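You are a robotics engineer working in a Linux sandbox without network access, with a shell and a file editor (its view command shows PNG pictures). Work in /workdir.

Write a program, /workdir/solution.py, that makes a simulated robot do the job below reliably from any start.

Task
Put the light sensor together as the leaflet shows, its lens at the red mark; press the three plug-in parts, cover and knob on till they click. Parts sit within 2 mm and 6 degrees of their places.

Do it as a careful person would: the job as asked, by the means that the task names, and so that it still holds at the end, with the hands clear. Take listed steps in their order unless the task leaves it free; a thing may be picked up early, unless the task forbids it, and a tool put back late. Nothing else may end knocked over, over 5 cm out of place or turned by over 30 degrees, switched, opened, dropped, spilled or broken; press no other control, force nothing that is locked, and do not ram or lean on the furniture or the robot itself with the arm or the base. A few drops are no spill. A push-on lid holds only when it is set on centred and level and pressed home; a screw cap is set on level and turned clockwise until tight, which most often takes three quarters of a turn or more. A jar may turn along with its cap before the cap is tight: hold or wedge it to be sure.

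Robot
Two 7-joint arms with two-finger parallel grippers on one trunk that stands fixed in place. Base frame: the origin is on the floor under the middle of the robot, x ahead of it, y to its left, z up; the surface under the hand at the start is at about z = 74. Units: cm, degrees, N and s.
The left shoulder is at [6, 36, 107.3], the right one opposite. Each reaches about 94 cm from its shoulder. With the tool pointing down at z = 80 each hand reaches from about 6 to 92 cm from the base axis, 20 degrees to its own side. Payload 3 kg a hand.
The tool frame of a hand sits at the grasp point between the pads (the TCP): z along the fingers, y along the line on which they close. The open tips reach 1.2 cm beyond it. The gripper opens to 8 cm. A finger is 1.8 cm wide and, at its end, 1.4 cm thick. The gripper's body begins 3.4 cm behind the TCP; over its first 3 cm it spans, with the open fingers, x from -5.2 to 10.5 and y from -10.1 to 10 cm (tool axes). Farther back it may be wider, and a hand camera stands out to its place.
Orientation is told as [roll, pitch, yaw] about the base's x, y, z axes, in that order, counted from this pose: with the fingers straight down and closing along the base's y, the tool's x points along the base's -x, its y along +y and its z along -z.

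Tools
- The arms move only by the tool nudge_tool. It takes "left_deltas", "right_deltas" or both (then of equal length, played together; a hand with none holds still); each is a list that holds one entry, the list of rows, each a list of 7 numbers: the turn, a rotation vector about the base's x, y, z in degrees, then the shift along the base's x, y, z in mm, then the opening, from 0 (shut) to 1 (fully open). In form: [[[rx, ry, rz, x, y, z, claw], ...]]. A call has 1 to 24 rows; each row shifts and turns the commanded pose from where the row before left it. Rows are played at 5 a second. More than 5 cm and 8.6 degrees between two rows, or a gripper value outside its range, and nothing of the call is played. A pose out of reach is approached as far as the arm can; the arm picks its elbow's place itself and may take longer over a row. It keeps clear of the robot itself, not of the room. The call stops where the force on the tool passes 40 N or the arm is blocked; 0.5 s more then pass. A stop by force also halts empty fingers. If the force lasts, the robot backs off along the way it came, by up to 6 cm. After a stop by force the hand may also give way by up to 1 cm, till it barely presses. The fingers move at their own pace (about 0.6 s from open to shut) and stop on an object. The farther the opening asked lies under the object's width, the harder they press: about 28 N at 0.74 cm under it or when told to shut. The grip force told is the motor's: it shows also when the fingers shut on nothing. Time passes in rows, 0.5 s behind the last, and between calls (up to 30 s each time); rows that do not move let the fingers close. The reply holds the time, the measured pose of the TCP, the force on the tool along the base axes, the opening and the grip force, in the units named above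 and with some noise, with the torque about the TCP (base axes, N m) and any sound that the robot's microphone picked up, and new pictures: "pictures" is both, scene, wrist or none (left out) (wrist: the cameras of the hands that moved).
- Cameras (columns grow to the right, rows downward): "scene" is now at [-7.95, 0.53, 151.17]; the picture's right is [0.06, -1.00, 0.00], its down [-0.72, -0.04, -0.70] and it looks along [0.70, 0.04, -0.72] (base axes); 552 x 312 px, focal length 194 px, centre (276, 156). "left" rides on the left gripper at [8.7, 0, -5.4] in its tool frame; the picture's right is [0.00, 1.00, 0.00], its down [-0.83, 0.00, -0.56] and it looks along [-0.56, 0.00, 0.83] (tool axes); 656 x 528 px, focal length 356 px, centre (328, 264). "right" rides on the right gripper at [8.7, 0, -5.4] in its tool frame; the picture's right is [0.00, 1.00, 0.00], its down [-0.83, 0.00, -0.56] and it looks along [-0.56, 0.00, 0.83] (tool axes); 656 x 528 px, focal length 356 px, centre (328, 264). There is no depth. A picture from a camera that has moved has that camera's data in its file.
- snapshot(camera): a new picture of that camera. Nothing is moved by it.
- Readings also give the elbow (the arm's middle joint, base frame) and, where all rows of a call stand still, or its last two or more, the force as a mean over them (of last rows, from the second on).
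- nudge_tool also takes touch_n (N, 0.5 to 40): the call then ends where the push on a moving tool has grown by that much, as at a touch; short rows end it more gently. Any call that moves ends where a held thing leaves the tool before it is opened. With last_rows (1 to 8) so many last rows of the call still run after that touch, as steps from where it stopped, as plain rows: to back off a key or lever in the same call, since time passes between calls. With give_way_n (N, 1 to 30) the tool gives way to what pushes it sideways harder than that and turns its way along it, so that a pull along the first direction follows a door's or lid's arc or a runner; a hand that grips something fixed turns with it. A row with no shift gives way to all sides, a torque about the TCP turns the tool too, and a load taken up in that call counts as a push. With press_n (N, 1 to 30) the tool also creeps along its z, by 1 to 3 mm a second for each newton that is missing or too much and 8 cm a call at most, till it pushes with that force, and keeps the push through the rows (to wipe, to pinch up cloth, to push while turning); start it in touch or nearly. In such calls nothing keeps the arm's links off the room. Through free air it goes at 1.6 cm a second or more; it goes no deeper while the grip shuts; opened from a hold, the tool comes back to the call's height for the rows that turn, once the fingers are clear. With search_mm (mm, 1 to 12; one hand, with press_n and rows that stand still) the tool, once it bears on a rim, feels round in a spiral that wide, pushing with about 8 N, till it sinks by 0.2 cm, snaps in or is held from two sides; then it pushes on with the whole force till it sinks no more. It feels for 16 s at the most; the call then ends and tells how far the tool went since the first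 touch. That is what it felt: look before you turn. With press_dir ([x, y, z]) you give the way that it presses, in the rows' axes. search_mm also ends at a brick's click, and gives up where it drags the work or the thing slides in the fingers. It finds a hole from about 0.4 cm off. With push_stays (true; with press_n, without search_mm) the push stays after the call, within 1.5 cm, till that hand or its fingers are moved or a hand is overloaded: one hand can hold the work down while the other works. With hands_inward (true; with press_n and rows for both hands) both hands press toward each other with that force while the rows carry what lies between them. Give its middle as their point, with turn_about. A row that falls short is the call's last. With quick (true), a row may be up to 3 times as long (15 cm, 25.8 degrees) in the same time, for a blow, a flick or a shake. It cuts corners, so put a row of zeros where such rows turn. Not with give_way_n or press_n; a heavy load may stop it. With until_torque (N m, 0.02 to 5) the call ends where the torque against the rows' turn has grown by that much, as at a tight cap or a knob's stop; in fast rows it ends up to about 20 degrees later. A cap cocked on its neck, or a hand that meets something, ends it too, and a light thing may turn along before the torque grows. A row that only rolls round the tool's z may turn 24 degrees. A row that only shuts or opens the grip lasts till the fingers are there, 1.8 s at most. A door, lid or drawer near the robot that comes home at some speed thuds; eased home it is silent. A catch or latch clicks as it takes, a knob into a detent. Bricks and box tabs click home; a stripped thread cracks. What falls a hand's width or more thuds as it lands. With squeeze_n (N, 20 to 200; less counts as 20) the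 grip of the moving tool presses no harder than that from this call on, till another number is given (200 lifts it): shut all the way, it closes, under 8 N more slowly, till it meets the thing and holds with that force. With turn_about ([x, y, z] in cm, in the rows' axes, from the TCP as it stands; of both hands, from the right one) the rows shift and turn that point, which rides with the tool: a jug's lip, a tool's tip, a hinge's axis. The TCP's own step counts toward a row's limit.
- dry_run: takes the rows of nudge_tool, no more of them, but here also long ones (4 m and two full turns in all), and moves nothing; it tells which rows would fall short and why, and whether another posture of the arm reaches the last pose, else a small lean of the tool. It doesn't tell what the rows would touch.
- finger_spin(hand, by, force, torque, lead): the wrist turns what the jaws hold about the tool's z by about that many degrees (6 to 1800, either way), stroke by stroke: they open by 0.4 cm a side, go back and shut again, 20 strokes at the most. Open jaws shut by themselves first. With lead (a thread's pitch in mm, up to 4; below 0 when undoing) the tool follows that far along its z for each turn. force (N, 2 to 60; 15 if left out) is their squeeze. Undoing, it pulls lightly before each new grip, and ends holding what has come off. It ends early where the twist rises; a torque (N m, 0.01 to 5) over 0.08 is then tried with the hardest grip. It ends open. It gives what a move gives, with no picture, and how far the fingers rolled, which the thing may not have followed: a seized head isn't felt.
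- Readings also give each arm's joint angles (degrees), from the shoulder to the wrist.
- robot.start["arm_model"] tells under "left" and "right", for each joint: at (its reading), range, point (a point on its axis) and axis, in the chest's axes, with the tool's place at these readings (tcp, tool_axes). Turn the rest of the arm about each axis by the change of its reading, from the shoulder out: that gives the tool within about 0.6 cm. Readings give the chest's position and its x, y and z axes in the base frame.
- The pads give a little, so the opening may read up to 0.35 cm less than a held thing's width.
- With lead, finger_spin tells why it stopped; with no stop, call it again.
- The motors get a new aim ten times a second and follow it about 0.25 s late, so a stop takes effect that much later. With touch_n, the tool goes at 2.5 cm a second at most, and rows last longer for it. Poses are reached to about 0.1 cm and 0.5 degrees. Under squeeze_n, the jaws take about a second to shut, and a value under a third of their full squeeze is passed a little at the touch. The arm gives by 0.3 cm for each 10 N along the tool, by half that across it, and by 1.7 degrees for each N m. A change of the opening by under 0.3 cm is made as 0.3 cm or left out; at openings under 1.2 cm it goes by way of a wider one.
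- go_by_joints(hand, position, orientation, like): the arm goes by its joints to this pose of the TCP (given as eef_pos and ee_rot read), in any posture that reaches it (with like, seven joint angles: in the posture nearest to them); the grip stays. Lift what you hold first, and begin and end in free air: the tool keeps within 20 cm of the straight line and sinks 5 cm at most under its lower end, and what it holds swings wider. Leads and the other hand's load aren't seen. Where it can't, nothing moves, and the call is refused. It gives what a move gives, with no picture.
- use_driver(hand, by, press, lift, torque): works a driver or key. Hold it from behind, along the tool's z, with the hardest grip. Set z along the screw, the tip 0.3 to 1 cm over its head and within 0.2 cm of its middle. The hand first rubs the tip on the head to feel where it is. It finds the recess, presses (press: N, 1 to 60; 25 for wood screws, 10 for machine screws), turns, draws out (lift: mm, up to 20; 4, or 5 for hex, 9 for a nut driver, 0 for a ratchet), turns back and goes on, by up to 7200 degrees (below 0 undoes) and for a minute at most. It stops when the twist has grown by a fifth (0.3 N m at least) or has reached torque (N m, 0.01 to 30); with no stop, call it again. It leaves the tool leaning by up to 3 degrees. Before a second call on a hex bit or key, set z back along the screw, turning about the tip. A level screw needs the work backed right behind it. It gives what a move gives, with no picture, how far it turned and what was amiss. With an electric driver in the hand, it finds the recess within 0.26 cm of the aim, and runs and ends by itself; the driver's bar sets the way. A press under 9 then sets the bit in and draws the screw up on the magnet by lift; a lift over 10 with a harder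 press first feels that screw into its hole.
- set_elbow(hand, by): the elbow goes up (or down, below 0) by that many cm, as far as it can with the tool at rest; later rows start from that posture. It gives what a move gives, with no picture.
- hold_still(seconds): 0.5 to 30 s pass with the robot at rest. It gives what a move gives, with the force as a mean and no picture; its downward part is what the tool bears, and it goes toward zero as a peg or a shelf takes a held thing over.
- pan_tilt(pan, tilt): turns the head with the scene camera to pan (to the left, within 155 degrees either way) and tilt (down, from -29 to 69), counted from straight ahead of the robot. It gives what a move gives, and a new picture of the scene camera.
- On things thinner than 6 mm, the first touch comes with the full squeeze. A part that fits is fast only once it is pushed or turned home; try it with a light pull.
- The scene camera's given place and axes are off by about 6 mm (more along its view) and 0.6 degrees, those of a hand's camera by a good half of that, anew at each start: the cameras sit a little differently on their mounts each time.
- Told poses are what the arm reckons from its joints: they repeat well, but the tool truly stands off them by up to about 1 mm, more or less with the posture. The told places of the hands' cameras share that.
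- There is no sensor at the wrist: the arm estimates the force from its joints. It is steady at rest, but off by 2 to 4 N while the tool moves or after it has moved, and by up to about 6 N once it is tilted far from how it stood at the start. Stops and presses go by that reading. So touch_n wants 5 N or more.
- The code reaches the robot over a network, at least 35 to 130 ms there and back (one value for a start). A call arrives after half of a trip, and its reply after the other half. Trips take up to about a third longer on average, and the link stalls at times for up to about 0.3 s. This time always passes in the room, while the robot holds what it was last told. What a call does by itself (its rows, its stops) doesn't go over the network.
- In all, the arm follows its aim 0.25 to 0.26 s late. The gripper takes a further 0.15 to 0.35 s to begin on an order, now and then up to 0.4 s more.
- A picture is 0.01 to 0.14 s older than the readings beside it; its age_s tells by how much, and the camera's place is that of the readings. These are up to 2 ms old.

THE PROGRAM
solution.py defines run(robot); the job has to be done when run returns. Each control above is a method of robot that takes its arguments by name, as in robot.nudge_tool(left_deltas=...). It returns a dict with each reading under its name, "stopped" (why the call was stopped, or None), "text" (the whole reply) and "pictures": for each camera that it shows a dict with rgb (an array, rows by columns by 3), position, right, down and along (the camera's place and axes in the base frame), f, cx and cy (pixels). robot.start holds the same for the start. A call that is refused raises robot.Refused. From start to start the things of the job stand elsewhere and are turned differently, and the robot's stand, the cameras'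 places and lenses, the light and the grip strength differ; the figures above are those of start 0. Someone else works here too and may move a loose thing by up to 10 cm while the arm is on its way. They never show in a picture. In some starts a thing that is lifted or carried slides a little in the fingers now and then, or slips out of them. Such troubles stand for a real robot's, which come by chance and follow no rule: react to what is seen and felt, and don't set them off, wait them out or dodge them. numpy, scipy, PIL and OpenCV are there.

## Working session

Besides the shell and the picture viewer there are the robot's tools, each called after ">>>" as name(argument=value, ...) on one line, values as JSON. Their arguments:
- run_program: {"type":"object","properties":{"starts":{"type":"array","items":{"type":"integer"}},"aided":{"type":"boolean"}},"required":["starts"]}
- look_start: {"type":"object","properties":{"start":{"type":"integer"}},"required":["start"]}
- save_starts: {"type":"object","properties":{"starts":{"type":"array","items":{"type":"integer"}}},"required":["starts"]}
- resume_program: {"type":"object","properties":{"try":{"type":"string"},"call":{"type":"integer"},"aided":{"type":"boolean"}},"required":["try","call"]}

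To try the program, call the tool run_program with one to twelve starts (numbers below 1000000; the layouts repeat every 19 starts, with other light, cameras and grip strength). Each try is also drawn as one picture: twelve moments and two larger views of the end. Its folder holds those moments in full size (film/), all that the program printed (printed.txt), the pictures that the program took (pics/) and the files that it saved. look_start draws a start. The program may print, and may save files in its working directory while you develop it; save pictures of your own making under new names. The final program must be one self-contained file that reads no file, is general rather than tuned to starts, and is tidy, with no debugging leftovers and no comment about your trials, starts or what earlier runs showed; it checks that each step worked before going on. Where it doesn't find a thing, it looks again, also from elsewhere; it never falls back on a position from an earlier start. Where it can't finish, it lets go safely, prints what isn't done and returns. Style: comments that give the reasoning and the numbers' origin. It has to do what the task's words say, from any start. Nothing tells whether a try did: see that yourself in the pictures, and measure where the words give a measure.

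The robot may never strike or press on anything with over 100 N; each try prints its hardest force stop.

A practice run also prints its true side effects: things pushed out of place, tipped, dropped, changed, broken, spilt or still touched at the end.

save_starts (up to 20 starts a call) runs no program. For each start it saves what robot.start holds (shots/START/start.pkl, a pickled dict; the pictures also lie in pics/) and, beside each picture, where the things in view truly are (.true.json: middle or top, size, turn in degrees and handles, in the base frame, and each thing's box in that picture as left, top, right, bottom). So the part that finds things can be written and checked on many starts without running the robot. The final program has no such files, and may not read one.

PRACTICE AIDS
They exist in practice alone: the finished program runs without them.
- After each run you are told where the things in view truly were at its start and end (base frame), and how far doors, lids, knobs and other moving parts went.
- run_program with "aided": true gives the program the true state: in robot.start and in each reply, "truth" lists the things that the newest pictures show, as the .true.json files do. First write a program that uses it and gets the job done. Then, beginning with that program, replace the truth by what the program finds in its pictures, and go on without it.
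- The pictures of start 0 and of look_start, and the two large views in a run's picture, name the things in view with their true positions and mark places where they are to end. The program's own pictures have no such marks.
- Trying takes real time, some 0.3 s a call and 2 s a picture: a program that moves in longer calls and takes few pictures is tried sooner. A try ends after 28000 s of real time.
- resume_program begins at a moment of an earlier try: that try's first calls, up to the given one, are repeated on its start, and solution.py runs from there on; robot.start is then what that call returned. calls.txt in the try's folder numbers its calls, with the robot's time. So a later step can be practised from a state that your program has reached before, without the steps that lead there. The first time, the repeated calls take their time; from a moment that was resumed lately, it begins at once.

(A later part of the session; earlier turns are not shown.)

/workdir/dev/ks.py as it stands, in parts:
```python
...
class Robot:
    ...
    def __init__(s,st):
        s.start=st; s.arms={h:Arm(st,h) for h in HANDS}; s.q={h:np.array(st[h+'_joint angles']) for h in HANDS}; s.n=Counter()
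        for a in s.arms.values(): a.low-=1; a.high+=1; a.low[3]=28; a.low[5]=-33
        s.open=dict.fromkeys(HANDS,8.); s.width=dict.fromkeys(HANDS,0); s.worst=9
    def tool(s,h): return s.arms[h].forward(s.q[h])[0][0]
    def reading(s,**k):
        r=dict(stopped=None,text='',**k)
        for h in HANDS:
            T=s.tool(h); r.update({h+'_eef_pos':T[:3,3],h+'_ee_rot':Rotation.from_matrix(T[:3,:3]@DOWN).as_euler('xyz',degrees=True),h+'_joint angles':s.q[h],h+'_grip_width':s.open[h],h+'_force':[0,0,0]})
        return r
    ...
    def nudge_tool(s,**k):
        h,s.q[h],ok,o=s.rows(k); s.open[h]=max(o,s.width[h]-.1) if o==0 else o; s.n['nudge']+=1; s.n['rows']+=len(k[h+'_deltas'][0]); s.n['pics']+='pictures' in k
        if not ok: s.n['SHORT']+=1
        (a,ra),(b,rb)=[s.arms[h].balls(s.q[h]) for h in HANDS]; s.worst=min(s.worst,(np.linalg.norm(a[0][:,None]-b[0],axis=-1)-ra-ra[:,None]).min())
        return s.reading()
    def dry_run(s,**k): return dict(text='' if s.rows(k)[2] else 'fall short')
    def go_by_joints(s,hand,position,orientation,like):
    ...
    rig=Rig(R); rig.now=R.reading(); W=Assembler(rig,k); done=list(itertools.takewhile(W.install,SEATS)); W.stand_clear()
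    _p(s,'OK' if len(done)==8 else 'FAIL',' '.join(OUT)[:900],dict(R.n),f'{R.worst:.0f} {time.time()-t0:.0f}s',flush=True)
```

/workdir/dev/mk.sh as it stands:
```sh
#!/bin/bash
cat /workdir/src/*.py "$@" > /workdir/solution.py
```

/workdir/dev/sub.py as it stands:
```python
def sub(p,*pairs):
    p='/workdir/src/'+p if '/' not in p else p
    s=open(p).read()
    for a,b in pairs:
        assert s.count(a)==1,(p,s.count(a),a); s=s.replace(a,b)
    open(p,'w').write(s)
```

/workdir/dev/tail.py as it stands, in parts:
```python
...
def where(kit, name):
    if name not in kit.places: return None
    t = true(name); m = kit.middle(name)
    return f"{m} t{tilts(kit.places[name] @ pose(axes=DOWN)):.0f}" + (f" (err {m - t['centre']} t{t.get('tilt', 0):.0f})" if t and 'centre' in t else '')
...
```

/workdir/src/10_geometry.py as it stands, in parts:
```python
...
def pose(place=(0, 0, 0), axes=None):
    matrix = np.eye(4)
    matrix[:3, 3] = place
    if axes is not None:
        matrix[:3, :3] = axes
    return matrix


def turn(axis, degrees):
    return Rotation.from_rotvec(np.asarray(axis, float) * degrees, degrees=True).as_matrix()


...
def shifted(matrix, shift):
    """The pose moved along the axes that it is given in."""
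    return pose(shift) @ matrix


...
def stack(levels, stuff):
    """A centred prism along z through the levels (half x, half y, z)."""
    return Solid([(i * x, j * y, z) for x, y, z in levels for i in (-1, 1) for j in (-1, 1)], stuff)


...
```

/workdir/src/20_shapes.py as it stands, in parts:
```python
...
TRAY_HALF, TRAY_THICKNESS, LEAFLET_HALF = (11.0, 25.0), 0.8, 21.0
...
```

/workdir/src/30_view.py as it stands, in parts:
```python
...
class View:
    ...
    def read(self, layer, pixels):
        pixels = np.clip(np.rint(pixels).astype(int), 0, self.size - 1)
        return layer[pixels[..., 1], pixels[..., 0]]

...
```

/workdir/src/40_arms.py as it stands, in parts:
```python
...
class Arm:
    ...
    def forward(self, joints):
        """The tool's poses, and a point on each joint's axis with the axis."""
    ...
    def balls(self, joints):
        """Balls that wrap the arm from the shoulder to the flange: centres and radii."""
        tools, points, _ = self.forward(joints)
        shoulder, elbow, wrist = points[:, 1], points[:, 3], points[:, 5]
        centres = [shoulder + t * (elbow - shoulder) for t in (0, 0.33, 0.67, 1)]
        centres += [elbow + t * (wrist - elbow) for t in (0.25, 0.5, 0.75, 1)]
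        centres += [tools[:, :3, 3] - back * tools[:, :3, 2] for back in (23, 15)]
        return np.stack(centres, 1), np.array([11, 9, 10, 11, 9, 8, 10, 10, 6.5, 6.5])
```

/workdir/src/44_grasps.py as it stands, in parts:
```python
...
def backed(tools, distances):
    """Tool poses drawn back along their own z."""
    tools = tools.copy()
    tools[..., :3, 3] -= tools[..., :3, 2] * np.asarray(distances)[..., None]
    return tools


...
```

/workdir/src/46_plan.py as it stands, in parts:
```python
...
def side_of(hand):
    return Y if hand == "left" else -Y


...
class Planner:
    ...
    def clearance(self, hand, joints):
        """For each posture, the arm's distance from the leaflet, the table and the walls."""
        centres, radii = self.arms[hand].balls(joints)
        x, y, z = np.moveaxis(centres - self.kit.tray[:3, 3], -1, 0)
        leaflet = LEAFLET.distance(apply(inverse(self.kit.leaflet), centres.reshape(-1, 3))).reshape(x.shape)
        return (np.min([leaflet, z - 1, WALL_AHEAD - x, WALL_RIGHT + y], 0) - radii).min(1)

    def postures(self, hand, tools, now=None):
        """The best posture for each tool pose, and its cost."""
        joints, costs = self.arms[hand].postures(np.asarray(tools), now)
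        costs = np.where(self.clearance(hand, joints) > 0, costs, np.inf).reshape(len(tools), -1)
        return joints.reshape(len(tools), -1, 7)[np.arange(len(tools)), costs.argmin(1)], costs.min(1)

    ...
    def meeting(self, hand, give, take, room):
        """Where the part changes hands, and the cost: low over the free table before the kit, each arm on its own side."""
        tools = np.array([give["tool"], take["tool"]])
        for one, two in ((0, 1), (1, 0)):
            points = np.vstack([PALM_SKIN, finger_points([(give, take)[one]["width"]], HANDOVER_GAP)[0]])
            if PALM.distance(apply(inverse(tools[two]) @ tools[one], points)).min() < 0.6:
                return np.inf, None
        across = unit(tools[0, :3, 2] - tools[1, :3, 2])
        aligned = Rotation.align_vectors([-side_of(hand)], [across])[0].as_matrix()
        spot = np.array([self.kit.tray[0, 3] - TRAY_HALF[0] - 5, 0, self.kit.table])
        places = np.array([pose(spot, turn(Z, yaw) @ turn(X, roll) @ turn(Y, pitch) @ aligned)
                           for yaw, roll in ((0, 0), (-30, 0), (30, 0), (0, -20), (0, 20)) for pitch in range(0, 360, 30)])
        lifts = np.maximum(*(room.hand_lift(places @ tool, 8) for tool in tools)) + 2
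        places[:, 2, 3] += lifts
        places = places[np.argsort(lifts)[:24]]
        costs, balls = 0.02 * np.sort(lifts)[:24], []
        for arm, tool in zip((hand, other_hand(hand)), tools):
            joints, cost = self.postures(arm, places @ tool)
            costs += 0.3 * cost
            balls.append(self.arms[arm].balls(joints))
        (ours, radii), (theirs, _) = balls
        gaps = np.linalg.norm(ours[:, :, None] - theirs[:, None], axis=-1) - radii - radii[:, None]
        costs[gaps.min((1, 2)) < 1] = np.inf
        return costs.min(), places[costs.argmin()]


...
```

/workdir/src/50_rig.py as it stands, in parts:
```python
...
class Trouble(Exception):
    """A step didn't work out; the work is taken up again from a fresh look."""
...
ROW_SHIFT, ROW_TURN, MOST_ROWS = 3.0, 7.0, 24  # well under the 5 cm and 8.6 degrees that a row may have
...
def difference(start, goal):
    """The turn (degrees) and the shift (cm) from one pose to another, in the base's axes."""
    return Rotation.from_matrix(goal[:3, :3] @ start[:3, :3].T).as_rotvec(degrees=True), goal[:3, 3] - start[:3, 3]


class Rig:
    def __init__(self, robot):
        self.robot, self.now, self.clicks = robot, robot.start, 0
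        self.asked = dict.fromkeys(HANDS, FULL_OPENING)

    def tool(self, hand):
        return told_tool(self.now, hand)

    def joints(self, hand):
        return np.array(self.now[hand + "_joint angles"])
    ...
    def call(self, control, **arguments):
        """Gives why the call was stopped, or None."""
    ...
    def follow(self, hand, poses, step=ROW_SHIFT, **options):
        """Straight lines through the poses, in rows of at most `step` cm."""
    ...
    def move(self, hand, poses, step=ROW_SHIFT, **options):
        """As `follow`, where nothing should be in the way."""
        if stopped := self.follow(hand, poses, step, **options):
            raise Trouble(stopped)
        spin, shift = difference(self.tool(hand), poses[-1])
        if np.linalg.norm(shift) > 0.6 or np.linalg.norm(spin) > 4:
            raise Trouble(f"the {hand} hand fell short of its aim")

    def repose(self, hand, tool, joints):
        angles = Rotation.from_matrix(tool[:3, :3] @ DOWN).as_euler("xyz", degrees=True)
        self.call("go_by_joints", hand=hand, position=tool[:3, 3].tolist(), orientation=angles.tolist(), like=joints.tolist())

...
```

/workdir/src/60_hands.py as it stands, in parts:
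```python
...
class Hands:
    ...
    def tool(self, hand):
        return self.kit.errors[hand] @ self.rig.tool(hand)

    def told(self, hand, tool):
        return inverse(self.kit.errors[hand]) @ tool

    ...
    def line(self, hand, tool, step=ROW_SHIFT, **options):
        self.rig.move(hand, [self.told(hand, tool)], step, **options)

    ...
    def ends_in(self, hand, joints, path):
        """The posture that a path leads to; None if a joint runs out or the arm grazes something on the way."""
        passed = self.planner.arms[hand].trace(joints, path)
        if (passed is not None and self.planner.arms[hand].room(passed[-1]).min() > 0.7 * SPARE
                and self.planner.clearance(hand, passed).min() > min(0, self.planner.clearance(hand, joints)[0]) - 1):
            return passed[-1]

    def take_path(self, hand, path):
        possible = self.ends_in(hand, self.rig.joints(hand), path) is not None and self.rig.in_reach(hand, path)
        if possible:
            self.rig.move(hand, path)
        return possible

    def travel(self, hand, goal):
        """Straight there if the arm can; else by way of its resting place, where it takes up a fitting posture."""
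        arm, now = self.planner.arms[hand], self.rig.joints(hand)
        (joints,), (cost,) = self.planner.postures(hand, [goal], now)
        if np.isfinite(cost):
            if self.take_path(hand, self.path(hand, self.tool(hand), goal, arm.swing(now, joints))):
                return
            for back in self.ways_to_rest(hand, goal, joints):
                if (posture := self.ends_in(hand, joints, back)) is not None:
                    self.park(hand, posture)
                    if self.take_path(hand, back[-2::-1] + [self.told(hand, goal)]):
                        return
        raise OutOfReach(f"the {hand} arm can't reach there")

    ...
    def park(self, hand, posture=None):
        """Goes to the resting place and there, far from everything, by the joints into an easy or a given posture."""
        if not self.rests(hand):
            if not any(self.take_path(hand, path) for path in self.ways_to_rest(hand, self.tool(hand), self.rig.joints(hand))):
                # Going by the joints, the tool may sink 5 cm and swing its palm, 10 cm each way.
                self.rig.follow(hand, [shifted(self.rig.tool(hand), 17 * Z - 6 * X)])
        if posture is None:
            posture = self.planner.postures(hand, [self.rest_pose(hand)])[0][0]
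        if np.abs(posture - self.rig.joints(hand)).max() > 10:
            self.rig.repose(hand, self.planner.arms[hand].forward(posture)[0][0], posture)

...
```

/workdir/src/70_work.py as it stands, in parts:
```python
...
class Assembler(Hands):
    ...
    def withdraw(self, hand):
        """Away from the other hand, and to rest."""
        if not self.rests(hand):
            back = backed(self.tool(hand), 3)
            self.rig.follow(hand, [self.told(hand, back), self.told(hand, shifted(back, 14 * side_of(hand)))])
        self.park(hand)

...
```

```bash
cd /workdir; cat src/10_geometry.py | head -70; cat > /tmp/e.py <<'E'
exec(open('/workdir/dev/sub.py').read())
sub('40_arms.py',('''        tools, points, _ = self.forward(joints)
        shoulder, elbow, wrist = points[:, 1], points[:, 3], points[:, 5]
        centres = [shoulder + t * (elbow - shoulder) for t in (0, 0.33, 0.67, 1)]
        centres += [elbow + t * (wrist - elbow) for t in (0.25, 0.5, 0.75, 1)]
        centres += [tools[:, :3, 3] - back * tools[:, :3, 2] for back in (23, 15)]
        return np.stack(centres, 1), np.array([11, 9, 10, 11, 9, 8, 10, 10, 6.5, 6.5])
''','''        tools, points, ways = self.forward(joints)
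        shoulder, upper, elbow, wrist = points[:, 1], points[:, 2], points[:, 3], points[:, 5]
        # Both links stand 8 cm off the elbow's axis, and toward the wrist the forearm is a flat bar to one side.
        fore = wrist + ways[:, 4] * ((elbow - wrist) * ways[:, 4]).sum(1, keepdims=True)
        balls = [(shoulder, 11), ((shoulder + upper) / 2, 7.5), (upper, 7.5), (wrist, 7.5)]
        balls += [(elbow + side * ways[:, 3], 7.5) for side in (-4, 4)]
        balls += [(fore + t * (wrist - fore) + side * ways[:, 5], radius)
                  for t, side, radius in ((0, 0, 7.5), (0.35, 0, 7.5), (0.7, 6, 6), (1, 7, 6))]
        balls += [(tools[:, :3, 3] - back * tools[:, :3, 2], 6.5) for back in (23, 15)]
        return np.stack([centre for centre, _ in balls], 1), np.array([radius for _, radius in balls])
'''))
sub('46_plan.py',('''        costs = np.where(self.clearance(hand, joints) > 0, costs, np.inf).reshape(len(tools), -1)
''','''        clearance = self.clearance(hand, joints)
        costs = np.where(clearance > 0, costs + (1 - clearance / 6).clip(0) ** 2, np.inf).reshape(len(tools), -1)
'''),
('''        spot = np.array([self.kit.tray[0, 3] - TRAY_HALF[0] - 5, 0, self.kit.table])
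''','''        spot = self.kit.tray[:3, 3] - (TRAY_HALF[0] + 5, 0, TRAY_THICKNESS)
'''))
sub('50_rig.py',('''class Rig:
''','''def between(start, goal):
    """Poses along the straight line to a goal, a row apart."""
    spin, shift = difference(start, goal)
    count = int(max(np.linalg.norm(shift) / ROW_SHIFT, np.linalg.norm(spin) / ROW_TURN)) + 1
    return [pose(start[:3, 3] + t * shift, turn(spin, t) @ start[:3, :3]) for t in np.arange(1, count + 1) / count]


class Rig:
'''),
('''        if stopped := self.follow(hand, poses, step, **options):
            raise Trouble(stopped)
''','''        if stopped := self.follow(hand, poses, step, **options):
            if "blocked" in stopped:
                self.raise_elbow(hand)
            raise Trouble(stopped)
'''),
('''    def repose(self, hand, tool, joints):
''','''    def raise_elbow(self, hand):
        """The higher the elbow swings, the less it sticks out toward a wall."""
        self.call("set_elbow", hand=hand, by=6)

    def repose(self, hand, tool, joints):
'''))
sub('60_hands.py',('''self.planner.clearance(hand, passed).min() > min(0, self.planner.clearance(hand, joints)[0]) - 1):''',
'''self.planner.clearance(hand, passed).min() > min(-1, self.planner.clearance(hand, joints)[0] - 0.2)):'''),
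('''    def travel(self, hand, goal):
''','''    def get_away(self, hand, shifts):
        """Takes the first of some straight moves that the arm has room for; tells whether there was one.

        A leaning tool needs less room if it rights itself on the way, and a higher elbow gives more."""
        for attempt in range(3):
            if attempt:
                self.rig.raise_elbow(hand)
            start = self.rig.tool(hand)
            upright = Rotation.align_vectors([-Z], [start[:3, 2]])[0].as_rotvec(degrees=True)
            for share, shift in itertools.product((0, 0.4), shifts):
                goal = pose(start[:3, 3] + shift + 10 * share * Z, turn(upright, share) @ start[:3, :3])
                if self.take_path(hand, between(start, goal)):
                    return True
        return False

    def travel(self, hand, goal):
'''),
('''                self.rig.follow(hand, [shifted(self.rig.tool(hand), 17 * Z - 6 * X)])
''','''                lift = 17 * Z - 6 * X
                if not self.get_away(hand, [lift, lift - 8 * side_of(hand), lift + 8 * side_of(hand)]):
                    self.rig.follow(hand, [shifted(self.rig.tool(hand), lift)])
'''))
sub('70_work.py',('''            back = backed(self.tool(hand), 3)
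            self.rig.follow(hand, [self.told(hand, back), self.told(hand, shifted(back, 14 * side_of(hand)))])
''','''            self.line(hand, backed(self.tool(hand), 2))
            self.get_away(hand, [14 * side_of(hand), 10 * side_of(hand) + 8 * Z])
'''))
sub('../dev/ks.py',("        return s.reading()\n    def dry_run","        s.wall=min(s.wall,(s.arms['right'].balls(s.q['right'])[0][0][:,1]-rb+74.5-T[1,3]).min())\n        return s.reading()\n    def set_elbow(s,hand,by): s.n['ELBOW']+=1; return s.reading()\n    def dry_run"),("s.worst=9","s.worst=9; s.wall=99"),("{R.worst:.0f} ","{R.worst:.0f} wall{R.wall:.0f} "))
E
python /tmp/e.py; cd dev; (python ks.py 19 20 21 22 23 24 25 26 27 28 > /tmp/k1 2>&1 & python ks.py 29 30 31 32 33 34 35 36 37 > /tmp/k2 2>&1 & wait); cat /tmp/k1 /tmp/k2
```

```text
# --------------------------------------------------------------------------
# Poses (4 x 4 matrices, cm) and shapes (sets of convex solids)
# --------------------------------------------------------------------------

def pose(place=(0, 0, 0), axes=None):
    matrix = np.eye(4)
    matrix[:3, 3] = place
    if axes is not None:
        matrix[:3, :3] = axes
    return matrix


def turn(axis, degrees):
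    return Rotation.from_rotvec(np.asarray(axis, float) * degrees, degrees=True).as_matrix()


def unit(vector):
    return vector / (np.linalg.norm(vector, axis=-1, keepdims=True) + 1e-12)


def inverse(matrix):
    return pose(-matrix[:3, :3].T @ matrix[:3, 3], matrix[:3, :3].T)


def apply(matrix, points):
    return np.asarray(points, float) @ matrix[:3, :3].T + matrix[:3, 3]


def shifted(matrix, shift):
    """The pose moved along the axes that it is given in."""
    return pose(shift) @ matrix


def turned_about(matrix, point, axes):
    return pose(point - axes @ point, axes) @ matrix


def from_twist(twist):
    """A small motion (shift, then rotation vector in radians) as a pose."""
    return pose(twist[:3], Rotation.from_rotvec(twist[3:]).as_matrix())


def to_twist(matrix):
    return np.r_[matrix[:3, 3], Rotation.from_matrix(matrix[:3, :3]).as_rotvec()]


def adjoint(matrix):
    """Turns a twist given in the pose's own axes into the same twist in the outer axes."""
    axes = matrix[:3, :3]
    return np.block([[axes, np.cross(matrix[:3, 3], axes.T).T], [np.zeros((3, 3)), axes]])


def angle_between(a, b):
    """Degrees between the orientations of two poses."""
    return np.degrees(np.arccos(np.clip((np.trace(a[:3, :3].T @ b[:3, :3]) - 1) / 2, -1, 1)))


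def tool_axes(along, closing):
    """The tool's axes from the way its fingers point and the line they close on."""
    along = unit(np.asarray(along, float))
    closing = unit(closing - along * (closing @ along))
    return np.column_stack([np.cross(closing, along), closing, along])


def spread_directions(count):
    """Unit vectors spread evenly over the sphere (a Fibonacci lattice)."""
    z = 1 - (2 * np.arange(count) + 1) / count
    around = np.arange(count) * np.pi * (3 - np.sqrt(5))
19 OK |BO 0.3 |RE 1.7H |FU -- down 4.3H |PL 2.3H |LE 2.9H |SO 1.8H |CO 0.3 |KN 0.6 {'nudge': 387, 'rows': 2844, 'pics': 122, 'joints': 7} 9 50s
20 OK |BO 0.3 |RE 1.7H |FU 4.6H |PL 2.1H |LE 2.6H |SO 1.3 |CO 0.4 |KN 0.5 {'nudge': 349, 'rows': 2606, 'pics': 112, 'joints': 8} 9 42s
21 OK |BO 0.3 |RE -- down 2.0H |FU -- down 4.3H |PL 2.1H |LE 2.5H |SO 1.2 |CO 0.2 |KN 0.5 {'nudge': 397, 'rows': 3156, 'pics': 122, 'joints': 14} 9 55s
22 OK |BO 0.3 |RE 1.8H |FU soc down -- pinch fus down 4.2H |PL 2.4H |LE 2.7H |SO 2.0H |CO 0.3 |KN 0.5 {'nudge': 419, 'rows': 3203, 'pics': 131, 'joints': 13} 9 55s
23 OK |BO 0.3 |RE -- down 1.8H |FU -- down 4.3H |PL 2.4H |LE 1.6 |SO 2.8H |CO 0.3 |KN 0.5 {'nudge': 400, 'rows': 3204, 'pics': 122, 'joints': 13} 9 65s
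24 OK |BO 0.3 |RE 2.1H |FU -- pinch fus down 4.7H |PL 2.1H |LE 0.8 |SO 0.5 |CO 0.3 |KN 0.5 {'nudge': 354, 'rows': 2775, 'pics': 112, 'joints': 13} 9 45s
25 OK |BO 0.3 |RE 2.0H |FU 5.3H |PL 2.1H |LE 2.7H |SO -- pinch soc down 1.8H |CO 0.2 |KN -- down 2.7H {'nudge': 442, 'rows': 3434, 'pics': 133, 'joints': 16, 'FARJOINT': 1} 9 142s
26 OK |BO 0.3 |RE -- down 2.0H |FU 5.1H |PL 2.2H |LE 0.9 |SO 1.2 |CO 0.3 |KN 0.5 {'nudge': 360, 'rows': 2860, 'pics': 112, 'joints': 11} 9 42s
27 OK |BO 0.3 |RE -- down 2.0H |FU 4.5H |PL 2.1H |LE 2.8H |SO 1.8H |CO 0.3 |KN 0.5 {'nudge': 396, 'rows': 3096, 'pics': 122, 'joints': 14} 9 46s
28 OK |BO 0.3 |RE 3.5H |FU 5.5H |PL 2.1H |LE 4.1H |SO 1.3 |CO 0.3 |KN 0.5 {'nudge': 355, 'rows': 2752, 'pics': 112, 'joints': 10} 9 32s
29 OK |BO 0.3 |RE 1.7H |FU -- pinch fus down 4.3H |PL 2.3H |LE 2.7H |SO 1.1 |CO 0.3 |KN 0.5 {'nudge': 376, 'rows': 2862, 'pics': 117, 'joints': 11} 9 48s
30 OK |BO 0.3 |RE -- down 1.7H |FU 4.5H |PL 2.9H [the right arm can't reach there] 5.7H down 2.2H |LE 4.5H |SO 2.9H |CO 0.3 |KN 0.5 {'nudge': 423, 'rows': 3219, 'pics': 130, 'joints': 11} 9 52s
31 OK |BO 0.3 |RE 1.7H |FU -- down 4.2H |PL -- pinch plu down 2.1H |LE 2.6H |SO 0.5 |CO 0.3 |KN 0.6 {'nudge': 393, 'rows': 3085, 'pics': 122, 'joints': 13} 9 51s
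32 OK |BO 0.3 |RE 2.6H |FU 4.5H |PL 2.1H |LE 0.8 |SO 1.8H |CO 0.3 |KN 0.8 {'nudge': 343, 'rows': 2491, 'pics': 112, 'joints': 8} 9 33s
33 OK |BO 0.4 |RE -- down 1.8H |FU -- down 4.2H |PL 4.1H |LE 2.7H |SO 1.1 |CO 0.3 |KN 0.5 {'nudge': 394, 'rows': 3048, 'pics': 122, 'joints': 11} 9 50s
34 OK |BO 0.3 |RE -- down 1.8H |FU -- down 4.3H |PL 3.7H |LE 4.1H |SO 1.8H |CO 0.2 |KN 0.5 {'nudge': 416, 'rows': 3153, 'pics': 127, 'joints': 13} 9 70s
35 OK |BO 0.3 |RE 2.1H |FU -- down 4.3H |PL -- pinch plu down 2.1H |LE 2.5H |SO 1.7 |CO 0.3 |KN 0.5 {'nudge': 395, 'rows': 3097, 'pics': 122, 'joints': 13} 9 54s
36 OK |BO 0.3 |RE 2.0H |FU 4.5H |PL -- pinch plu down 2.1H |LE 2.8H |SO 1.2 |CO 0.2 |KN 0.5 {'nudge': 380, 'rows': 2988, 'pics': 117, 'joints': 15} 9 50s
37 OK |BO 0.3 |RE 1.8H |FU -- down 4.3H |PL 2.4H |LE 2.5H |SO 1.9H |CO 0.3 |KN 0.5 {'nudge': 386, 'rows': 2873, 'pics': 122, 'joints': 12} 9 55sTraceback (most recent call last):
  File "/tmp/e.py", line 80, in <module>
    sub('../dev/ks.py',("        return s.reading()\n    def dry_run","        s.wall=min(s.wall,(s.arms['right'].balls(s.q['right'])[0][0][:,1]-rb+74.5-T[1,3]).min())\n        return s.reading()\n    def set_elbow(s,hand,by): s.n['ELBOW']+=1; return s.reading()\n    def dry_run"),("s.worst=9","s.worst=9; s.wall=99"),("{R.worst:.0f} ","{R.worst:.0f} wall{R.wall:.0f} "))
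    ~~~^^^^^^^^^^^^^^^^^^^^^^^^^^^^^^^^^^^^^^^^^^^^^^^^^^^^^^^^^^^^^^^^^^^^^^^^^^^^^^^^^^^^^^^^^^^^^^^^^^^^^^^^^^^^^^^^^^^^^^^^^^^^^^^^^^^^^^^^^^^^^^^^^^^^^^^^^^^^^^^^^^^^^^^^^^^^^^^^^^^^^^^^^^^^^^^^^^^^^^^^^^^^^^^^^^^^^^^^^^^^^^^^^^^^^^^^^^^^^^^^^^^^^^^^^^^^^^^^^^^^^^^^^^^^^^^^^^^^^^^^^^^^^^^^^^^^^^^^^^^^^^^^^^^^^^^^^^^^^^^^^^^^^^^^^^^^^^^^^^^^^^^^^^^^^^^^^^^^^^^^^^^^^
  File "<string>", line 3, in sub
FileNotFoundError: [Errno 2] No such file or directory: '../dev/ks.py'
```

```bash
cd /workdir; cat dev/sub.py; python - <<'E'
s=open('/workdir/dev/ks.py').read()
for a,b in (("        return s.reading()\n    def dry_run","        s.wall=min(s.wall,(s.arms['right'].balls(s.q['right'])[0][0][:,1]-rb+74.5-T[1,3]).min())\n        return s.reading()\n    def set_elbow(s,hand,by): s.n['ELBOW']+=1; return s.reading()\n    def dry_run"),("s.worst=9","s.worst=9; s.wall=99"),("{R.worst:.0f} ","{R.worst:.0f} wall{R.wall:.0f} ")):
    assert a in s; s=s.replace(a,b)
open('/workdir/dev/ks.py','w').write(s)
E
cd dev; (python ks.py 22 28 31 > /tmp/k1 2>&1 & python ks.py 26 34 35 > /tmp/k2 2>&1 & wait); cat /tmp/k1 /tmp/k2 | sed 's/|.*{/{/'; cd ..; dev/mk.sh dev/tail.py
```

```text
def sub(p,*pairs):
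    p='/workdir/src/'+p if '/' not in p else p
    s=open(p).read()
    for a,b in pairs:
        assert s.count(a)==1,(p,s.count(a),a); s=s.replace(a,b)
    open(p,'w').write(s)
22 OK {'nudge': 419, 'rows': 3203, 'pics': 131, 'joints': 13} 9 wall16 63s
28 OK {'nudge': 355, 'rows': 2752, 'pics': 112, 'joints': 10} 9 wall19 40s
31 OK {'nudge': 393, 'rows': 3085, 'pics': 122, 'joints': 13} 9 wall20 54s
26 OK {'nudge': 360, 'rows': 2860, 'pics': 112, 'joints': 11} 9 wall5 49s
34 OK {'nudge': 416, 'rows': 3153, 'pics': 127, 'joints': 13} 9 wall15 62s
35 OK {'nudge': 395, 'rows': 3097, 'pics': 122, 'joints': 13} 9 wall12 54s
```

>>> run_program(starts=[48,49,50,51,52,53,54,55,56,60], aided=true)

```text
start 48: the program ran to its end; ended at 1224 s after 701 calls; force stops 0; side effects: none; picture: runs/018_start48/film.png
truly, at the start (base frame, cm): lens panel middle [70.5, 6.6, 75.2], turned 84.0 degrees; socket panel middle [61.1, 4.9, 75.7], turned 53.0 degrees; circuit board middle [73.6, -6.9, 76.9], turned -87.0 degrees; relay middle [62.6, 8.7, 75.5], turned -60.0 degrees; blade fuse middle [66.5, -16.1, 75.1], turned -77.0 degrees; terminal plug middle [71.4, -17.7, 75.3], turned -89.0 degrees; sensor cover middle [60.6, -23.0, 76.1], turned 96.0 degrees; trimmer knob middle [74.6, 1.5, 75.4], turned 168.0 degrees; yellow cloth middle [56.6, -52.9, 75.7], its own corners [[66.7, -50.4, 74.8], [64.7, -58.4, 74.1], [51.4, -56.5, 74.1], [51.7, -42.9, 74.1]], 29% lying open; grey t-shirt middle [60.7, 41.7, 78.4], its own corners (two of the hem, then the upper outer ends) [[61.6, 32.3, 74.4], [58.8, 42.8, 74.2], [73.6, 33.7, 75.2], [54.7, 34.8, 74.1]], the middle of its top edge [63.9, 52.8, 74.4], 12% lying open; sensor base middle [64.0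, -6.0, 76.7], turned -90.0 degrees; sensor kit board middle [64.0, -6.0, 75.1], turned -90.0 degrees
truly, at the end (base frame, cm): socket panel middle [64.1, -11.7, 76.8], turned -90.0 degrees; sensor cover middle [64.1, -6.1, 77.6], turned 90.0 degrees; trimmer knob middle [64.1, -6.1, 79.7], turned 113.0 degrees; grey t-shirt middle [60.7, 41.7, 78.4], its own corners (two of the hem, then the upper outer ends) [[61.6, 32.3, 74.4], [58.8, 42.8, 74.2], [73.6, 33.7, 75.2], [54.7, 34.8, 74.1]], the middle of its top edge [63.9, 52.8, 74.4], 12% lying open; yellow cloth middle [56.6, -52.9, 75.7], its own corners [[66.7, -50.4, 74.8], [64.7, -58.4, 74.1], [51.4, -56.5, 74.1], [51.7, -42.9, 74.1]], 29% lying open; folded grey t-shirt middle [45.3, 68.1, 76.9], turned -89.0 degrees; folded grey t-shirt middle [45.9, 68.8, 75.0], turned -91.0 degrees
701 calls 1 troubles 8 seated

start 49: the program ran to its end; ended at 1313 s after 764 calls; force stops 0; side effects: none; picture: runs/018_start49/film.png
truly, at the start (base frame, cm): lens panel middle [74.3, 16.7, 75.2], turned 7.0 degrees; socket panel middle [78.1, 14.4, 75.7], turned -2.0 degrees; circuit board middle [65.3, 12.1, 76.9], turned -161.0 degrees; relay middle [74.2, 3.1, 75.5], turned -21.0 degrees; blade fuse middle [78.5, -22.8, 75.1], turned 37.0 degrees; terminal plug middle [78.3, -2.7, 75.3], turned 2.0 degrees; sensor cover middle [64.3, -21.2, 76.1], turned -103.0 degrees; trimmer knob middle [78.4, -14.1, 75.4], turned -177.0 degrees; grey t-shirt middle [65.7, 46.7, 78.4], its own corners (two of the hem, then the upper outer ends) [[66.6, 37.3, 74.4], [63.8, 47.8, 74.2], [78.6, 38.7, 75.2], [59.7, 39.8, 74.1]], the middle of its top edge [68.9, 57.8, 74.4], 12% lying open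; sensor base middle [69.0, -1.0, 76.7], turned -90.0 degrees; sensor kit board middle [69.0, -1.0, 75.1], turned -90.0 degrees; yellow cloth middle [61.6, -47.9, 75.7], its own corners [[71.7, -45.4, 74.8], [69.6, -53.4, 74.1], [56.4, -51.5, 74.1], [56.7, -37.9, 74.1]], 29% lying open; sensor leaflet middle [92.9, -6.9, 87.3], turned -86.0 degrees
truly, at the end (base frame, cm): socket panel middle [69.1, -6.6, 76.8], turned -90.0 degrees; sensor cover middle [69.1, -0.9, 77.6], turned -90.0 degrees; grey t-shirt middle [65.7, 46.7, 78.4], its own corners (two of the hem, then the upper outer ends) [[66.6, 37.3, 74.4], [63.8, 47.8, 74.2], [78.6, 38.7, 75.2], [59.7, 39.8, 74.1]], the middle of its top edge [68.9, 57.8, 74.4], 12% lying open; yellow cloth middle [61.6, -47.9, 75.7], its own corners [[71.7, -45.4, 74.8], [69.6, -53.4, 74.1], [56.4, -51.5, 74.1], [56.7, -37.9, 74.1]], 29% lying open; folded grey t-shirt middle [50.3, 73.1, 76.9], turned -89.0 degrees; folded grey t-shirt middle [50.9, 73.8, 75.0], turned -91.0 degrees
764 calls 2 troubles 8 seated

start 50: the program ran to its end; ended at 1201 s after 703 calls; force stops 0; side effects: none; picture: runs/018_start50/film.png
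truly, at the start (base frame, cm): lens panel middle [76.7, 10.0, 75.2], turned 60.0 degrees; socket panel middle [65.0, 23.8, 76.5], turned -90.0 degrees; circuit board middle [75.0, 18.3, 77.6], turned -144.0 degrees; relay middle [67.0, 13.7, 75.5], turned 3.0 degrees; blade fuse middle [75.5, -2.3, 75.1], turned 138.0 degrees; terminal plug middle [81.7, -4.2, 74.5], turned -30.0 degrees; sensor cover middle [64.8, -15.9, 76.1], turned -146.0 degrees; trimmer knob middle [71.8, -6.3, 75.4], turned 124.0 degrees; yellow cloth middle [61.6, -43.0, 75.7], its own corners [[71.7, -40.4, 74.8], [69.6, -48.5, 74.1], [56.4, -46.5, 74.1], [56.7, -32.9, 74.1]], 29% lying open; sensor base middle [69.0, 4.0, 76.7], turned -90.0 degrees; sensor kit board middle [69.0, 4.0, 75.1], turned -90.0 degrees
truly, at the end (base frame, cm): lens panel middle [69.1, 9.3, 76.8], turned -90.0 degrees; socket panel middle [69.1, -1.7, 76.8], turned -90.0 degrees; circuit board middle [69.1, 4.0, 77.7], turned -90.0 degrees; relay middle [69.1, 6.4, 77.0], turned 90.0 degrees; blade fuse middle [69.1, 2.4, 76.8], turned 90.0 degrees; terminal plug middle [69.1, 0.7, 76.9], turned 90.0 degrees; sensor cover middle [69.1, 4.0, 77.6], turned -90.0 degrees; trimmer knob middle [69.1, 4.0, 79.7], turned -98.0 degrees; grey t-shirt middle [65.7, 51.7, 78.4], its own corners (two of the hem, then the upper outer ends) [[66.6, 42.3, 74.4], [63.8, 52.7, 74.2], [78.6, 43.6, 75.2], [59.8, 44.8, 74.1]], the middle of its top edge [69.0, 62.7, 74.4], 12% lying open; yellow cloth middle [61.6, -43.0, 75.7], its own corners [[71.7, -40.4, 74.8], [69.6, -48.5, 74.1], [56.4, -46.5, 74.1], [56.7, -32.9, 74.1]], 29% lying open; folded grey t-shirt middle [50.4, 78.1, 76.9], turned -89.0 degrees; folded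 grey t-shirt middle [50.9, 78.7, 75.0], turned -91.0 degrees
703 calls 1 troubles 8 seated

start 51: the program ran to its end; ended at 1540 s after 926 calls; force stops 0; side effects: none; picture: runs/018_start51/film.png
truly, at the start (base frame, cm): lens panel middle [78.5, 19.9, 76.5], turned -90.0 degrees; socket panel middle [71.1, 12.6, 75.7], turned -50.0 degrees; circuit board middle [78.5, 11.5, 77.7], turned -90.0 degrees; relay middle [81.1, -17.1, 75.5], turned -88.0 degrees; blade fuse middle [84.5, 8.3, 75.1], turned -16.0 degrees; terminal plug middle [76.1, -20.4, 75.3], turned -70.0 degrees; sensor cover middle [72.6, -14.0, 76.1], turned -15.0 degrees; trimmer knob middle [79.8, -5.8, 75.4], turned -124.0 degrees; sensor base middle [74.0, -1.0, 76.7], turned -90.0 degrees; grey t-shirt middle [70.7, 46.7, 78.4], its own corners (two of the hem, then the upper outer ends) [[71.6, 37.3, 74.4], [68.8, 47.7, 74.2], [83.6, 38.6, 75.2], [64.8, 39.8, 74.1]], the middle of its top edge [74.0, 57.7, 74.4], 12% lying open; sensor kit board middle [74.0, -1.0, 75.1], turned -90.0 degrees; yellow cloth middle [66.6, -48.0, 75.7], its own corners [[76.7, -45.4, 74.8], [74.6, -53.5, 74.1], [61.4, -51.5, 74.1], [61.7, -37.9, 74.1]], 29% lying open
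truly, at the end (base frame, cm): lens panel middle [74.1, 4.4, 76.8], turned -90.0 degrees; socket panel middle [74.0, -6.6, 76.8], turned -90.0 degrees; circuit board middle [74.0, -1.0, 77.7], turned -90.0 degrees; relay middle [74.0, 1.5, 77.0], turned 90.0 degrees; blade fuse middle [74.0, -2.5, 76.8], turned 91.0 degrees; terminal plug middle [74.0, -4.3, 76.9], turned -90.0 degrees; sensor cover middle [74.0, -1.0, 77.6], turned 90.0 degrees; trimmer knob middle [74.0, -1.0, 79.7], turned -129.0 degrees; grey t-shirt middle [70.7, 46.7, 78.4], its own corners (two of the hem, then the upper outer ends) [[71.6, 37.3, 74.4], [68.8, 47.7, 74.2], [83.6, 38.6, 75.2], [64.8, 39.8, 74.1]], the middle of its top edge [74.0, 57.7, 74.4], 12% lying open; yellow cloth middle [66.6, -48.0, 75.7], its own corners [[76.7, -45.4, 74.8], [74.6, -53.5, 74.1], [61.4, -51.5, 74.1], [61.7, -37.9, 74.1]], 29% lying open; folded grey t-shirt middle [55.4, 73.1, 76.9], turned -89.0 degrees; folded grey t-shirt middle [55.9, 73.7, 75.0], turned -91.0 degrees
926 calls 1 troubles 8 seated

start 52: the program ran to its end; ended at 1411 s after 811 calls; force stops 0; side effects: none; picture: runs/018_start52/film.png
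truly, at the start (base frame, cm): lens panel middle [70.4, -2.2, 75.2], turned -140.0 degrees; socket panel middle [65.1, 13.8, 75.7], turned 23.0 degrees; circuit board middle [72.7, 14.5, 77.3], turned 174.0 degrees; relay middle [74.8, -12.0, 75.5], turned -142.0 degrees; blade fuse middle [69.6, -13.7, 75.1], turned -164.0 degrees; terminal plug middle [73.0, -15.5, 75.3], turned -79.0 degrees; sensor cover middle [59.6, -21.9, 76.1], turned -176.0 degrees; trimmer knob middle [69.7, 6.9, 75.4], turned 101.0 degrees; sensor base middle [64.0, -1.0, 76.7], turned -90.0 degrees; sensor kit board middle [64.0, -1.0, 75.1], turned -90.0 degrees; yellow cloth middle [56.6, -48.0, 75.7], its own corners [[66.7, -45.4, 74.8], [64.6, -53.5, 74.1], [51.4, -51.5, 74.1], [51.7, -37.9, 74.1]], 29% lying open; grey t-shirt middle [60.7, 46.7, 78.4], its own corners (two of the hem, then the upper outer ends) [[61.6, 37.3, 74.4], [58.8, 47.7, 74.2], [73.6, 38.6, 75.2], [54.8, 39.8, 74.1]], the middle of its top edge [64.0, 57.7, 74.4], 12% lying open
truly, at the end (base frame, cm): socket panel middle [64.0, -6.7, 76.8], turned -90.0 degrees; sensor cover middle [64.0, -1.0, 77.6], turned -90.0 degrees; trimmer knob middle [64.0, -1.1, 79.7], turned 97.0 degrees; grey t-shirt middle [60.7, 46.7, 78.4], its own corners (two of the hem, then the upper outer ends) [[61.6, 37.3, 74.4], [58.8, 47.7, 74.2], [73.6, 38.6, 75.2], [54.8, 39.8, 74.1]], the middle of its top edge [64.0, 57.7, 74.4], 12% lying open; yellow cloth middle [56.6, -48.0, 75.7], its own corners [[66.7, -45.4, 74.8], [64.6, -53.5, 74.1], [51.4, -51.5, 74.1], [51.7, -37.9, 74.1]], 29% lying open; folded grey t-shirt middle [45.4, 73.1, 76.9], turned -89.0 degrees; folded grey t-shirt middle [45.9, 73.7, 75.0],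 turned -91.0 degrees
811 calls 1 troubles 8 seated

start 53: the program ran to its end; ended at 1434 s after 848 calls; force stops 0; side effects: none; picture: runs/018_start53/film.png
truly, at the start (base frame, cm): lens panel middle [79.7, -0.1, 75.2], turned -176.0 degrees; socket panel middle [65.0, 23.8, 76.5], turned -90.0 degrees; circuit board middle [68.2, 16.4, 76.9], turned 1.0 degrees; relay middle [82.0, 13.7, 74.7], turned -77.0 degrees; blade fuse middle [79.2, -5.2, 75.1], turned -80.0 degrees; terminal plug middle [79.7, 5.0, 75.3], turned -8.0 degrees; sensor cover middle [65.4, -12.1, 76.1], turned -116.0 degrees; trimmer knob middle [63.8, 11.3, 75.4], turned -166.0 degrees; yellow cloth middle [61.6, -42.9, 75.7], its own corners [[71.7, -40.4, 74.8], [69.6, -48.4, 74.1], [56.4, -46.5, 74.1], [56.7, -32.9, 74.1]], 29% lying open; sensor base middle [69.0, 4.0, 76.7], turned -90.0 degrees; sensor kit board middle [69.0, 4.0, 75.1], turned -90.0 degrees; grey t-shirt middle [65.7, 51.7, 78.4], its own corners (two of the hem, then the upper outer ends) [[66.5, 42.3, 74.4], [63.8, 52.8, 74.2], [78.6, 43.7, 75.2], [59.7, 44.8, 74.1]], the middle of its top edge [68.9, 62.8, 74.4], 12% lying open; sensor leaflet middle [93.2, -1.1, 87.3], turned -90.0 degrees
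truly, at the end (base frame, cm): lens panel middle [69.0, 9.4, 76.8], turned -90.0 degrees; circuit board middle [69.1, 4.1, 77.7], turned -90.0 degrees; sensor cover middle [69.1, 4.1, 77.6], turned -90.0 degrees; trimmer knob middle [69.1, 4.1, 79.7], turned 165.0 degrees; grey t-shirt middle [65.7, 51.7, 78.4], its own corners (two of the hem, then the upper outer ends) [[66.5, 42.3, 74.4], [63.8, 52.8, 74.2], [78.6, 43.7, 75.2], [59.7, 44.8, 74.1]], the middle of its top edge [68.9, 62.8, 74.4], 12% lying open; yellow cloth middle [61.6, -42.9, 75.7], its own corners [[71.7, -40.4, 74.8], [69.6, -48.4, 74.1], [56.4, -46.5, 74.1], [56.7, -32.9, 74.1]], 29% lying open; folded grey t-shirt middle [50.3, 78.1, 76.9], turned -89.0 degrees; folded grey t-shirt middle [50.9, 78.8, 75.0], turned -91.0 degrees
848 calls 2 troubles 8 seated

start 54: the program ran to its end; ended at 1715 s after 998 calls; force stops 0; side effects: none; picture: runs/018_start54/film.png
truly, at the start (base frame, cm): lens panel middle [63.7, 6.3, 75.2], turned 3.0 degrees; socket panel middle [79.4, 14.7, 75.7], turned -18.0 degrees; circuit board middle [73.5, 16.5, 77.7], turned -90.0 degrees; relay middle [66.6, -6.9, 75.5], turned 104.0 degrees; blade fuse middle [73.8, -2.8, 75.1], turned 52.0 degrees; terminal plug middle [81.2, 0.8, 74.9], turned 16.0 degrees; sensor cover middle [65.9, -16.6, 76.1], turned 71.0 degrees; trimmer knob middle [75.2, 9.1, 75.4], turned -73.0 degrees; grey t-shirt middle [65.7, 51.7, 78.4], its own corners (two of the hem, then the upper outer ends) [[66.5, 42.3, 74.4], [63.8, 52.8, 74.2], [78.6, 43.7, 75.2], [59.7, 44.8, 74.1]], the middle of its top edge [68.9, 62.8, 74.4], 12% lying open; yellow cloth middle [61.6, -42.9, 75.7], its own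 corners [[71.7, -40.4, 74.8], [69.6, -48.4, 74.1], [56.4, -46.5, 74.1], [56.7, -32.9, 74.1]], 29% lying open; sensor base middle [69.0, 4.0, 76.7], turned -90.0 degrees; sensor kit board middle [69.0, 4.0, 75.1], turned -90.0 degrees
truly, at the end (base frame, cm): socket panel middle [69.0, -1.7, 76.8], turned -90.0 degrees; sensor cover middle [69.0, 4.0, 77.6], turned 90.0 degrees; trimmer knob middle [69.0, 4.0, 79.7], turned -166.0 degrees; grey t-shirt middle [65.7, 51.7, 78.4], its own corners (two of the hem, then the upper outer ends) [[66.5, 42.3, 74.4], [63.8, 52.8, 74.2], [78.6, 43.7, 75.2], [59.7, 44.8, 74.1]], the middle of its top edge [68.9, 62.8, 74.4], 12% lying open; yellow cloth middle [61.6, -42.9, 75.7], its own corners [[71.7, -40.4, 74.8], [69.6, -48.4, 74.1], [56.4, -46.5, 74.1], [56.7, -32.9, 74.1]], 29% lying open; folded grey t-shirt middle [50.3, 78.1, 76.9], turned -89.0 degrees; folded grey t-shirt middle [50.9, 78.8, 75.0], turned -91.0 degrees
998 calls 5 troubles 8 seated

start 55: the program ran to its end; ended at 1201 s after 677 calls; force stops 0; side effects: none; picture: runs/018_start55/film.png
truly, at the start (base frame, cm): lens panel middle [73.9, 8.3, 75.2], turned -178.0 degrees; socket panel middle [71.5, -3.4, 75.7], turned -61.0 degrees; circuit board middle [65.3, 16.6, 77.4], turned -117.0 degrees; relay middle [71.2, -6.8, 75.5], turned 127.0 degrees; blade fuse middle [73.3, -14.2, 75.1], turned 177.0 degrees; terminal plug middle [76.3, -12.8, 74.5], turned -160.0 degrees; sensor cover middle [59.9, -9.9, 76.1], turned -129.0 degrees; trimmer knob middle [58.8, 22.5, 75.4], turned 11.0 degrees; yellow cloth middle [56.6, -42.9, 75.7], its own corners [[66.7, -40.4, 74.8], [64.6, -48.4, 74.1], [51.4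, -46.5, 74.1], [51.7, -32.9, 74.1]], 29% lying open; grey t-shirt middle [60.7, 51.7, 78.4], its own corners (two of the hem, then the upper outer ends) [[61.5, 42.3, 74.4], [58.8, 52.8, 74.2], [73.6, 43.7, 75.2], [54.7, 44.8, 74.1]], the middle of its top edge [63.9, 62.8, 74.4], 12% lying open; sensor base middle [64.0, 4.0, 76.7], turned -90.0 degrees; sensor kit board middle [64.0, 4.0, 75.1], turned -90.0 degrees; sensor leaflet middle [89.9, 8.3, 87.3], turned -93.0 degrees
truly, at the end (base frame, cm): socket panel middle [64.1, -1.7, 76.8], turned -90.0 degrees; sensor cover middle [64.1, 4.0, 77.6], turned -90.0 degrees; trimmer knob middle [64.1, 4.0, 79.7], turned 114.0 degrees; grey t-shirt middle [60.7, 51.7, 78.4], its own corners (two of the hem, then the upper outer ends) [[61.5, 42.3, 74.4], [58.8, 52.8, 74.2], [73.6, 43.7, 75.2], [54.7, 44.8, 74.1]], the middle of its top edge [63.9, 62.8, 74.4], 12% lying open; yellow cloth middle [56.6, -42.9, 75.7], its own corners [[66.7, -40.4, 74.8], [64.6, -48.4, 74.1], [51.4, -46.5, 74.1], [51.7, -32.9, 74.1]], 29% lying open; folded grey t-shirt middle [45.3, 78.1, 76.9], turned -89.0 degrees; folded grey t-shirt middle [45.9, 78.8, 75.0], turned -91.0 degrees
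677 calls 0 troubles 8 seated

start 56: the program ran to its end; ended at 1193 s after 718 calls; force stops 0; side effects: none; picture: runs/018_start56/film.png
truly, at the start (base frame, cm): lens panel middle [62.1, 15.9, 75.2], turned 32.0 degrees; socket panel middle [78.6, 19.7, 75.0], turned -177.0 degrees; circuit board middle [68.5, 11.5, 77.7], turned -90.0 degrees; relay middle [71.9, 0.4, 75.5], turned -47.0 degrees; blade fuse middle [72.1, -15.5, 75.1], turned -78.0 degrees; terminal plug middle [68.4, -9.1, 75.3], turned -11.0 degrees; sensor cover middle [59.1, -19.5, 76.1], turned 94.0 degrees; trimmer knob middle [61.8, 7.9, 75.4], turned 169.0 degrees; grey t-shirt middle [60.7, 46.7, 78.4], its own corners (two of the hem, then the upper outer ends) [[61.6, 37.3, 74.4], [58.8, 47.8, 74.2], [73.6, 38.7, 75.2], [54.7, 39.8, 74.1]], the middle of its top edge [63.9, 57.8, 74.4], 12% lying open; yellow cloth middle [56.6, -47.9, 75.7], its own corners [[66.7, -45.4, 74.8], [64.6, -53.4, 74.1], [51.4, -51.5, 74.1], [51.7, -37.9, 74.1]], 29% lying open; sensor base middle [64.0, -1.0, 76.7], turned -90.0 degrees; sensor kit board middle [64.0, -1.0, 75.1], turned -90.0 degrees; sensor leaflet middle [90.6, 3.5, 87.3], turned -87.0 degrees
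truly, at the end (base frame, cm): lens panel middle [64.1, 4.4, 76.8], turned -90.0 degrees; circuit board middle [64.1, -1.0, 77.7], turned -90.0 degrees; sensor cover middle [64.1, -0.9, 77.6], turned 90.0 degrees; trimmer knob middle [64.1, -1.0, 79.7], turned -160.0 degrees; grey t-shirt middle [60.7, 46.7, 78.4], its own corners (two of the hem, then the upper outer ends) [[61.6, 37.3, 74.4], [58.8, 47.8, 74.2], [73.6, 38.7, 75.2], [54.7, 39.8, 74.1]], the middle of its top edge [63.9, 57.8, 74.4], 12% lying open; yellow cloth middle [56.6, -47.9, 75.7], its own corners [[66.7, -45.4, 74.8], [64.6, -53.4, 74.1], [51.4, -51.5, 74.1], [51.7, -37.9, 74.1]], 29% lying open; folded grey t-shirt middle [45.3, 73.1, 76.9], turned -89.0 degrees; folded grey t-shirt middle [45.9, 73.8, 75.0], turned -91.0 degrees
718 calls 0 troubles 8 seated

start 60: the program ran to its end; ended at 1433 s after 809 calls; force stops 0; side effects: none; picture: runs/018_start60/film.png
truly, at the start (base frame, cm): lens panel middle [60.4, 24.9, 75.2], turned 141.0 degrees; socket panel middle [77.1, 9.4, 74.8], turned 136.0 degrees; circuit board middle [70.7, 23.1, 77.6], turned -143.0 degrees; relay middle [59.8, 20.7, 75.5], turned -1.0 degrees; blade fuse middle [77.1, 11.5, 74.3], turned 22.0 degrees; terminal plug middle [68.3, 0.9, 75.3], turned 169.0 degrees; sensor cover middle [59.5, -6.0, 76.1], turned -88.0 degrees; trimmer knob middle [69.4, 12.9, 75.4], turned 46.0 degrees; yellow cloth middle [56.6, -37.9, 75.7], its own corners [[66.7, -35.4, 74.8], [64.6, -43.4, 74.1], [51.4, -41.5, 74.1], [51.7, -27.9, 74.1]], 29% lying open; grey t-shirt middle [60.7, 56.7, 78.4], its own corners (two of the hem, then the upper outer ends) [[61.5, 47.3, 74.4], [58.8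, 57.8, 74.2], [73.6, 48.7, 75.2], [54.7, 49.8, 74.1]], the middle of its top edge [63.9, 67.8, 74.4], 12% lying open; sensor base middle [64.0, 9.0, 76.7], turned -90.0 degrees; sensor kit board middle [64.0, 9.0, 75.1], turned -90.0 degrees
truly, at the end (base frame, cm): socket panel middle [64.1, 3.3, 76.8], turned -91.0 degrees; sensor cover middle [64.1, 9.0, 77.6], turned -90.0 degrees; trimmer knob middle [64.1, 9.0, 79.7], turned -23.0 degrees; grey t-shirt middle [60.7, 56.7, 78.4], its own corners (two of the hem, then the upper outer ends) [[61.5, 47.3, 74.4], [58.8, 57.8, 74.2], [73.6, 48.7, 75.2], [54.7, 49.8, 74.1]], the middle of its top edge [63.9, 67.8, 74.4], 12% lying open; yellow cloth middle [56.6, -37.9, 75.7], its own corners [[66.7, -35.4, 74.8], [64.6, -43.4, 74.1], [51.4, -41.5, 74.1], [51.7, -27.9, 74.1]], 29% lying open; folded grey t-shirt middle [45.3, 83.1, 76.9], turned -89.0 degrees; folded grey t-shirt middle [45.9, 83.8, 75.0], turned -91.0 degrees
809 calls 4 troubles 8 seated
```

```bash
cd /workdir; cp solution.py dev/good_018.py; python dev/sm.py 018 2>&1 | cut -c1-260
```

```text
48 bo.59 | re.74 hs | fu.64 ddhs | pl.66 hs | le.67 h | so.65 | co.75 s | kn.79 s
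     92 relay: the relay isn't where it was thought to be
49 bo.58 | re.74 dhs | fu.61 hqs | pl.66 dhs | le.61 h | so.66 h | co.76 s | kn.77 s
     323 plug: the right arm can't reach there
     333 plug: the right arm can't reach there
50 bo.60 | re.77 dhs | fu.67 hs | pl.73 dhhs | le.65 h | so.62 | co.83 s | kn.70 s
     344 plug: stopped in row 16 (left hand): the held thing left the tool
51 bo.59 | re.83 hs | fu.59 dddddhs | pl.69 hqs | le.68 | so.64 ddddd | co.73 s | kn.76 s
     591 socket panel: the left arm can't reach there
52 bo.69 | re.82 dhs | fu.72 ddddhqs | pl.74 hqs | le.55 h | so.71 | co.68 s | kn.80 s
     52 board: the fingers met something 0.2 cm short of the board
53 bo.58 | re.79 dhs | fu.74 ddddhs | pl.71 dhs | le.68 h | so.69 | co.82 s | kn.79 s
     61 board: stopped in row 8 (left hand): the held thing left the tool
     71 board: the board isn't where it was thought to be
54 bo.54 d | re.74 hs | fu.74 ddddddddhs | pl.71 ddhs | le.63 h | so.61 | co.86 s | kn.79 s
     57 board: the left hand fell short of its aim
     60 board: the left hand fell short of its aim
     95 board: stopped in row 7 (right hand): the held thing left the tool
     105 board: the board isn't where it was thought to be
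     602 plug: stopped in row 3 (left hand): the held thing left the tool
55 bo.65 | re.85 hs | fu.76 hs | pl.72 dhs | le.71 h | so.69 | co.82 s | kn.81 s
56 bo.54 | re.79 hs | fu.65 dhs | pl.70 hs | le.72 h | so.72 h | co.80 s | kn.76 s
60 bo.62 | re.77 hs | fu.70 dhqs | pl.75 hs | le.68 h | so.61 h(: thud'])h | co.85 s | kn.80 s
     95 relay: the relay has moved
     105 relay: the relay isn't where it was thought to be
     581 socket panel: stopped in row 8 (left hand): the held thing left the tool
     599 socket panel: the socket panel isn't where it was thought to be
```

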